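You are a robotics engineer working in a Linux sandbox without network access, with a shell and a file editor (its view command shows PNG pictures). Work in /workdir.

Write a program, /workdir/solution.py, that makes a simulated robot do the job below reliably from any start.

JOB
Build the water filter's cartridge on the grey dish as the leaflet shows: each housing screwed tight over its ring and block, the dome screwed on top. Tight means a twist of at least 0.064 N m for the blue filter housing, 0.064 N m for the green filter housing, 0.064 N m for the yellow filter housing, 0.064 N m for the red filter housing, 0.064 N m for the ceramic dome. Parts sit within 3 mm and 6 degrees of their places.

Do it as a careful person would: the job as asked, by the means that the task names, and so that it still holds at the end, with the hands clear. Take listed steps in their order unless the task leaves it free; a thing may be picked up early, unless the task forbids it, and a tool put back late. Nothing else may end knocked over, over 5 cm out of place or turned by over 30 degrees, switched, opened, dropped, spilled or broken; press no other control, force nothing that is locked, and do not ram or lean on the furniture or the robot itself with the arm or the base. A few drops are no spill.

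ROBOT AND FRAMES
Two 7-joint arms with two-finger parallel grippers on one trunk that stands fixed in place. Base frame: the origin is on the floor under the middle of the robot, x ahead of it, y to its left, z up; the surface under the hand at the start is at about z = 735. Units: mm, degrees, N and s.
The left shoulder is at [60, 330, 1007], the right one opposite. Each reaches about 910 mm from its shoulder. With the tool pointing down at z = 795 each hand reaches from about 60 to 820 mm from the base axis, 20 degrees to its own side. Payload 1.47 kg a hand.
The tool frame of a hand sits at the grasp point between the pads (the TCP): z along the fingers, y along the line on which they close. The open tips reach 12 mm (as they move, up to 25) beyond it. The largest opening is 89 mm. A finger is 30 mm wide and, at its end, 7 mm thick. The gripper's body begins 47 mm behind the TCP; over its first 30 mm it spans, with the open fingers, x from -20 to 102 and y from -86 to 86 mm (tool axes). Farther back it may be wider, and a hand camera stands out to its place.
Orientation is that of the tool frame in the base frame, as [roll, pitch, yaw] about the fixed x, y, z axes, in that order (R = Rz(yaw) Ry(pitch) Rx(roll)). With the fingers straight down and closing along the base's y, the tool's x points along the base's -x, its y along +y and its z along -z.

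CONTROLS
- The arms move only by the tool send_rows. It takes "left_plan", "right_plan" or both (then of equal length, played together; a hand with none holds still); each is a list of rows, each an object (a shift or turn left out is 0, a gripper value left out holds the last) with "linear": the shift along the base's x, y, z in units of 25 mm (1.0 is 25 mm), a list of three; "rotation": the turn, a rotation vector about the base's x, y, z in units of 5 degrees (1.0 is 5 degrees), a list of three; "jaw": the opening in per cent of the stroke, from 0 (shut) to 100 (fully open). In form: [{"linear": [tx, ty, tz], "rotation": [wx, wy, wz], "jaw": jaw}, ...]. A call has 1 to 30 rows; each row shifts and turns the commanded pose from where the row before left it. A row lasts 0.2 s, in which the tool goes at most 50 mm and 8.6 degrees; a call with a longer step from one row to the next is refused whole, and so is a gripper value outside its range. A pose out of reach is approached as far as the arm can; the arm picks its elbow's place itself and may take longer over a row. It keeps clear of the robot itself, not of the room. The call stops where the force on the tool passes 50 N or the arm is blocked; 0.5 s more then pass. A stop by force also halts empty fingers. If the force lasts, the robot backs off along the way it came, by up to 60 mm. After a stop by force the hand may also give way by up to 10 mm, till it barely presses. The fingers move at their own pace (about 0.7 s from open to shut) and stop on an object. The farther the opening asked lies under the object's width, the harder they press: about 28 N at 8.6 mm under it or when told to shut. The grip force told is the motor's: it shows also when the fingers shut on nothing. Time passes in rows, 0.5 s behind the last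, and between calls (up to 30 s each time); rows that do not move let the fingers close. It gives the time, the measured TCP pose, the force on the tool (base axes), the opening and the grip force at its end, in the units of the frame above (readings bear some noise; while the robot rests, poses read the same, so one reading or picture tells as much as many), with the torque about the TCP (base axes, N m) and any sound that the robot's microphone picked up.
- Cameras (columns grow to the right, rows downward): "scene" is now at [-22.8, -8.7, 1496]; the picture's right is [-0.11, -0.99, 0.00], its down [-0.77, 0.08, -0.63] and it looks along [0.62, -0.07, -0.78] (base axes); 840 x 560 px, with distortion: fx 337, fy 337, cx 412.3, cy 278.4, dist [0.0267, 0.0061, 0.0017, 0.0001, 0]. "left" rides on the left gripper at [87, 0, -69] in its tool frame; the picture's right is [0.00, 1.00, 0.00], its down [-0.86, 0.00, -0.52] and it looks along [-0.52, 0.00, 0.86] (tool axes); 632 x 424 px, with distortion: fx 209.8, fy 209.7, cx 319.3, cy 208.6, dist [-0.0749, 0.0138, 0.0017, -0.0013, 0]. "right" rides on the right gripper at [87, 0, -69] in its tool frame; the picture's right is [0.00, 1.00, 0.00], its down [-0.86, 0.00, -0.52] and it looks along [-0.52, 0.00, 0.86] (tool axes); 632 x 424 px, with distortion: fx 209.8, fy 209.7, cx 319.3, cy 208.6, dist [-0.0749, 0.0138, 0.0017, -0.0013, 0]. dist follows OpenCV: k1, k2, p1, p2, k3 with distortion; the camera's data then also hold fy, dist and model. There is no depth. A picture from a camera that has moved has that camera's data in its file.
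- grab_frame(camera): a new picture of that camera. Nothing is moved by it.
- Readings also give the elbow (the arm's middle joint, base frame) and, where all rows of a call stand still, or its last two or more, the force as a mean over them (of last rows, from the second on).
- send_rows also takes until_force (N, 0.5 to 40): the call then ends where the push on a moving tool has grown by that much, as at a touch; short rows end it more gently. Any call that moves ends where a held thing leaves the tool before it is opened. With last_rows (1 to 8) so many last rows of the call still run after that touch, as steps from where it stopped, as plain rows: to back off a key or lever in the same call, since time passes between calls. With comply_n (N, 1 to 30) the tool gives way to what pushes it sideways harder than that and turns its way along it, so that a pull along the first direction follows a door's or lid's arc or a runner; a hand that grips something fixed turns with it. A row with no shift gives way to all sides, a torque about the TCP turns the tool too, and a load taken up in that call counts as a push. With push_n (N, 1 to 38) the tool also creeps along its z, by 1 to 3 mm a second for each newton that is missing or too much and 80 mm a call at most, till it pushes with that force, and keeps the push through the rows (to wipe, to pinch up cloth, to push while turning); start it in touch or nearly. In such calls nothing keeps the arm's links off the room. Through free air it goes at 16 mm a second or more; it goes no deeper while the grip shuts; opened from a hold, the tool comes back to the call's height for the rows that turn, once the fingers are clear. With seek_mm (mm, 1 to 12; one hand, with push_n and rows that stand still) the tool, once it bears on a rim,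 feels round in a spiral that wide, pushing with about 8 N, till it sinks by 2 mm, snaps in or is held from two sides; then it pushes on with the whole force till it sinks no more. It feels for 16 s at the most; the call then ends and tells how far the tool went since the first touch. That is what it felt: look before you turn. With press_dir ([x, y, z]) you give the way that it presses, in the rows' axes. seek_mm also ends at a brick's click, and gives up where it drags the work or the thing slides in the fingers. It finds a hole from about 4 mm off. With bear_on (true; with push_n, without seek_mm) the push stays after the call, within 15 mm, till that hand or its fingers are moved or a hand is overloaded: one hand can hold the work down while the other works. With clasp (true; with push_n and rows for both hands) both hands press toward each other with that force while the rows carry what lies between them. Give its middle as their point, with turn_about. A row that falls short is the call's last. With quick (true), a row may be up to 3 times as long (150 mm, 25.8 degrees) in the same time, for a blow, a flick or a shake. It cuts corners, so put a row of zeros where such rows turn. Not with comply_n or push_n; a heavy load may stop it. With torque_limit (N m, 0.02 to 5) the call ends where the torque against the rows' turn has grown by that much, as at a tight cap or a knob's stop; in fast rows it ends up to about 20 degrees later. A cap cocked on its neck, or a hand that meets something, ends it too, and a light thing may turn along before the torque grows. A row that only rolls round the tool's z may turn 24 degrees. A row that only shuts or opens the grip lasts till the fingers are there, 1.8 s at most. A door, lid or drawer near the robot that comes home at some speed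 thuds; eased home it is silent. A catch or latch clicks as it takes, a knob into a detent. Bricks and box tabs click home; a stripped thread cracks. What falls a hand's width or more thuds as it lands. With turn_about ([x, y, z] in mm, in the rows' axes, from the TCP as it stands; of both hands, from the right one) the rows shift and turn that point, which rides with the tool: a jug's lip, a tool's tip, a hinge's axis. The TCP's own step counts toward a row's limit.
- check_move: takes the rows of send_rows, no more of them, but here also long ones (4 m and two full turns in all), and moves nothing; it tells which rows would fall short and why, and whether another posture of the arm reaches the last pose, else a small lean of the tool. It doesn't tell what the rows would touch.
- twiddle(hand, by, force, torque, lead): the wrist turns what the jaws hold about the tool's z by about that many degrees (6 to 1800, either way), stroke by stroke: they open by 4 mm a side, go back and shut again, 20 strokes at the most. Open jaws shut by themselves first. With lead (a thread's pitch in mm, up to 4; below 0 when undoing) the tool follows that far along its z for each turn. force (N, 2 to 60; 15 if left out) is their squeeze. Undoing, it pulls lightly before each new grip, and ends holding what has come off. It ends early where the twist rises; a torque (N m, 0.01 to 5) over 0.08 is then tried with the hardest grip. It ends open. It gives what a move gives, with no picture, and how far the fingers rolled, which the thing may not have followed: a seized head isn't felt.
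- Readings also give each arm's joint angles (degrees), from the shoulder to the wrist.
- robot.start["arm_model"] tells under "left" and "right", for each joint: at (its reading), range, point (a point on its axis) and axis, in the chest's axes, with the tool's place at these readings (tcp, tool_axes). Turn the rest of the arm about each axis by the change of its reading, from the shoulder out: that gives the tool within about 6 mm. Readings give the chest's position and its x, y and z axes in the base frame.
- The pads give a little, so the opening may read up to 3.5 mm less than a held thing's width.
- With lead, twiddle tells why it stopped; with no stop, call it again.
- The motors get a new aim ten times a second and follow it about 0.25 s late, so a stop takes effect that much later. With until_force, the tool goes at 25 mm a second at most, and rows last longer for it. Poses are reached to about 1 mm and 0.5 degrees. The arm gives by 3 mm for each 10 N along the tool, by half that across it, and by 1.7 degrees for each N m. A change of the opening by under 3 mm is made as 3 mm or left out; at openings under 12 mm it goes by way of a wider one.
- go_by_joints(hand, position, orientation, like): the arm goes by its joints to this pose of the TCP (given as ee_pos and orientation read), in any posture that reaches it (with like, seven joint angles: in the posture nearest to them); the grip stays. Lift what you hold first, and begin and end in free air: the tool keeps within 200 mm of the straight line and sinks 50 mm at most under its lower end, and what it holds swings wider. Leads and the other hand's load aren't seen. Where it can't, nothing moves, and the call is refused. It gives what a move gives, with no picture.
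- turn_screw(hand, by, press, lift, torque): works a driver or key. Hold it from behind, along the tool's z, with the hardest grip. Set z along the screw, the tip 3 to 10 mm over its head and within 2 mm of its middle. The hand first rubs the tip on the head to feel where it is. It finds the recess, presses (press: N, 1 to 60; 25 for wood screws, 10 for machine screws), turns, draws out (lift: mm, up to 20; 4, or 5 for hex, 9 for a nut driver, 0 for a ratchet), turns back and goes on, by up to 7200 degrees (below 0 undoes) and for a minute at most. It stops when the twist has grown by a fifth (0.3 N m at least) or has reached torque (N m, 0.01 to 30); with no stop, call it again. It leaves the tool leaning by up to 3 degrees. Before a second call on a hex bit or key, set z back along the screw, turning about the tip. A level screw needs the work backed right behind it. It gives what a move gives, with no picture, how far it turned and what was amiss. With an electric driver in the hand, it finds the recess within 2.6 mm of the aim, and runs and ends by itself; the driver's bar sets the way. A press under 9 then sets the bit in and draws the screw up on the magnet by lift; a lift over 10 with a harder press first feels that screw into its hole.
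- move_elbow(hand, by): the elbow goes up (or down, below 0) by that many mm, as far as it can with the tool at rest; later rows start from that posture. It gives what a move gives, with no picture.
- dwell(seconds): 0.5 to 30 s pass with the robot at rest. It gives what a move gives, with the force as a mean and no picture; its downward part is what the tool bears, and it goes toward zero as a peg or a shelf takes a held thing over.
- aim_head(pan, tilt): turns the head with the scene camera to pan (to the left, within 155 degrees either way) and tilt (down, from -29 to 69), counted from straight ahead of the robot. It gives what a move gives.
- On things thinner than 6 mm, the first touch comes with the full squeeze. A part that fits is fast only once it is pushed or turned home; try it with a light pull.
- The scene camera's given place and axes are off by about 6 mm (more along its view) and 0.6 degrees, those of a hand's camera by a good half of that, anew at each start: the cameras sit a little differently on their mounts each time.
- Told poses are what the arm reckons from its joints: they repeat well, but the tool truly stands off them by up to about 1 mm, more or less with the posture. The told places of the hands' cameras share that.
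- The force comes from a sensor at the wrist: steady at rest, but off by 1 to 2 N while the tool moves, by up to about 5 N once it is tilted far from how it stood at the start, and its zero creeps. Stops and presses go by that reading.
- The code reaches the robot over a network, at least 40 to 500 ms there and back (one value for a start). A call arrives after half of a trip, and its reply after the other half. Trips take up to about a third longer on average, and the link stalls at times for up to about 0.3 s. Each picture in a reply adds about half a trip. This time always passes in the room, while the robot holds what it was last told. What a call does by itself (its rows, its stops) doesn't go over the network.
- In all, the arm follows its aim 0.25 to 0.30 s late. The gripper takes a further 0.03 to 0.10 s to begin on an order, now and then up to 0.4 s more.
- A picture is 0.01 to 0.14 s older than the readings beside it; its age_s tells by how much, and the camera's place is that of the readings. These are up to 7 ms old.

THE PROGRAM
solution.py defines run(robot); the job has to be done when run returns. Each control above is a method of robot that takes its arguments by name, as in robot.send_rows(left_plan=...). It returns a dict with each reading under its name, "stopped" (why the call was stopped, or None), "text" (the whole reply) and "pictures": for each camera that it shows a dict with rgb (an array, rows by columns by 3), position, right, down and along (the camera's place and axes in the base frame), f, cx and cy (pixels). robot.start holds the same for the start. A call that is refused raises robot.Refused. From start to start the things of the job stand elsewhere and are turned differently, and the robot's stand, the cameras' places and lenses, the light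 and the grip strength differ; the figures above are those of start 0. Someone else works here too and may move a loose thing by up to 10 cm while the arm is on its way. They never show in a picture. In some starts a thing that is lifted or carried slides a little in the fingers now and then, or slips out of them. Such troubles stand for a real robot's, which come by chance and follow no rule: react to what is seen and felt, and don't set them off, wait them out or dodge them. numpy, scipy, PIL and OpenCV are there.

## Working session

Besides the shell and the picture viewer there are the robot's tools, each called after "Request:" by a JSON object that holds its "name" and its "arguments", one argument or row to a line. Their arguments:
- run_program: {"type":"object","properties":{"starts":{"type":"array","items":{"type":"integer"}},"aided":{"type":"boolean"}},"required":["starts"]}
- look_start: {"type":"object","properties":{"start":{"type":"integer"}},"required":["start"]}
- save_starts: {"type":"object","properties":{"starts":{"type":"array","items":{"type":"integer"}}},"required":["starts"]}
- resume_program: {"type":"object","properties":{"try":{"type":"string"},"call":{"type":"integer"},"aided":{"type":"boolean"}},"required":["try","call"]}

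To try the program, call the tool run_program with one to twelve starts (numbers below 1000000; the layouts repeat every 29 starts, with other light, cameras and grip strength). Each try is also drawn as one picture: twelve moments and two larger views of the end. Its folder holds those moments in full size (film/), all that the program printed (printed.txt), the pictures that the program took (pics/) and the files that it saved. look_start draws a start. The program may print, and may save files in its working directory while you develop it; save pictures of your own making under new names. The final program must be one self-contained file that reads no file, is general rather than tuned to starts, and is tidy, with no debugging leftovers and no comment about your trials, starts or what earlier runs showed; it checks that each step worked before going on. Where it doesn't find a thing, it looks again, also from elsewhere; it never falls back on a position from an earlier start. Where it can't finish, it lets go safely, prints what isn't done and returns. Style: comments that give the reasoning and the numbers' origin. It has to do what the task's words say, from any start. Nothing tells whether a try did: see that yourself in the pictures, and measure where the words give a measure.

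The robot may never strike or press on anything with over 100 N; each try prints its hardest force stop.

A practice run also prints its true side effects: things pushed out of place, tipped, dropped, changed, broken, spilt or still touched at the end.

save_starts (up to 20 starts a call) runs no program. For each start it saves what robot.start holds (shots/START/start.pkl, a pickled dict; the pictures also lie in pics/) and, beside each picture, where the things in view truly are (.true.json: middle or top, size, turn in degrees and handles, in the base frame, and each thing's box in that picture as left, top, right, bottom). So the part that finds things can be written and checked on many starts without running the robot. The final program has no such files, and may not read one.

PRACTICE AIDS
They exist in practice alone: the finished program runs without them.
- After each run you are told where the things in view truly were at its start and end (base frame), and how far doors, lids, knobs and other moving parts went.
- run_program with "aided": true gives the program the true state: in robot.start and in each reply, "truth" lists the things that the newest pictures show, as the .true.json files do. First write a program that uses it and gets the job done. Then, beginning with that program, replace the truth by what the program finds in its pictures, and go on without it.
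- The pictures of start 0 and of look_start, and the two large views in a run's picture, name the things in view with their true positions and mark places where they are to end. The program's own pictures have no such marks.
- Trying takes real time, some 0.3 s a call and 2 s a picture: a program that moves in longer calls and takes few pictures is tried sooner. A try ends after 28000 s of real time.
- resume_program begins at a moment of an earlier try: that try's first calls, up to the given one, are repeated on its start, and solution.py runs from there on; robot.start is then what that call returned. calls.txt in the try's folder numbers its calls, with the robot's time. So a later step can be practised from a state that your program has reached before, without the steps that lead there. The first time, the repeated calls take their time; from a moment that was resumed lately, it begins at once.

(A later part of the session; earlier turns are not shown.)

View /workdir/pics/ends044.png

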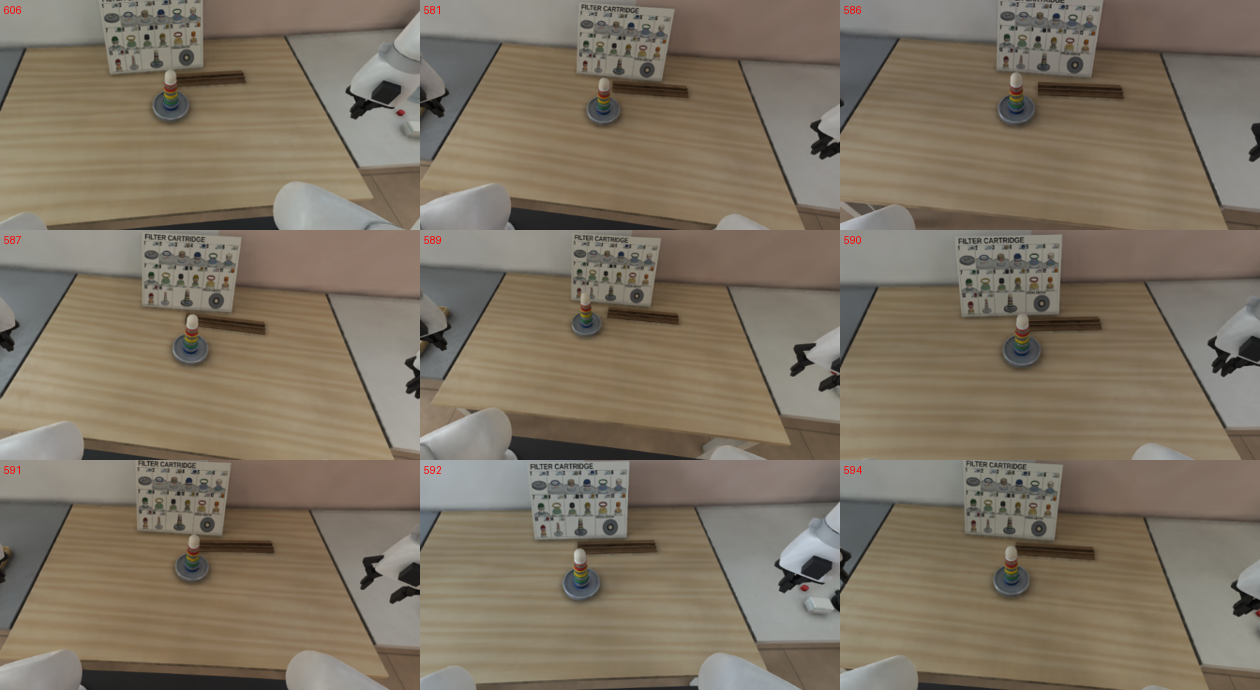

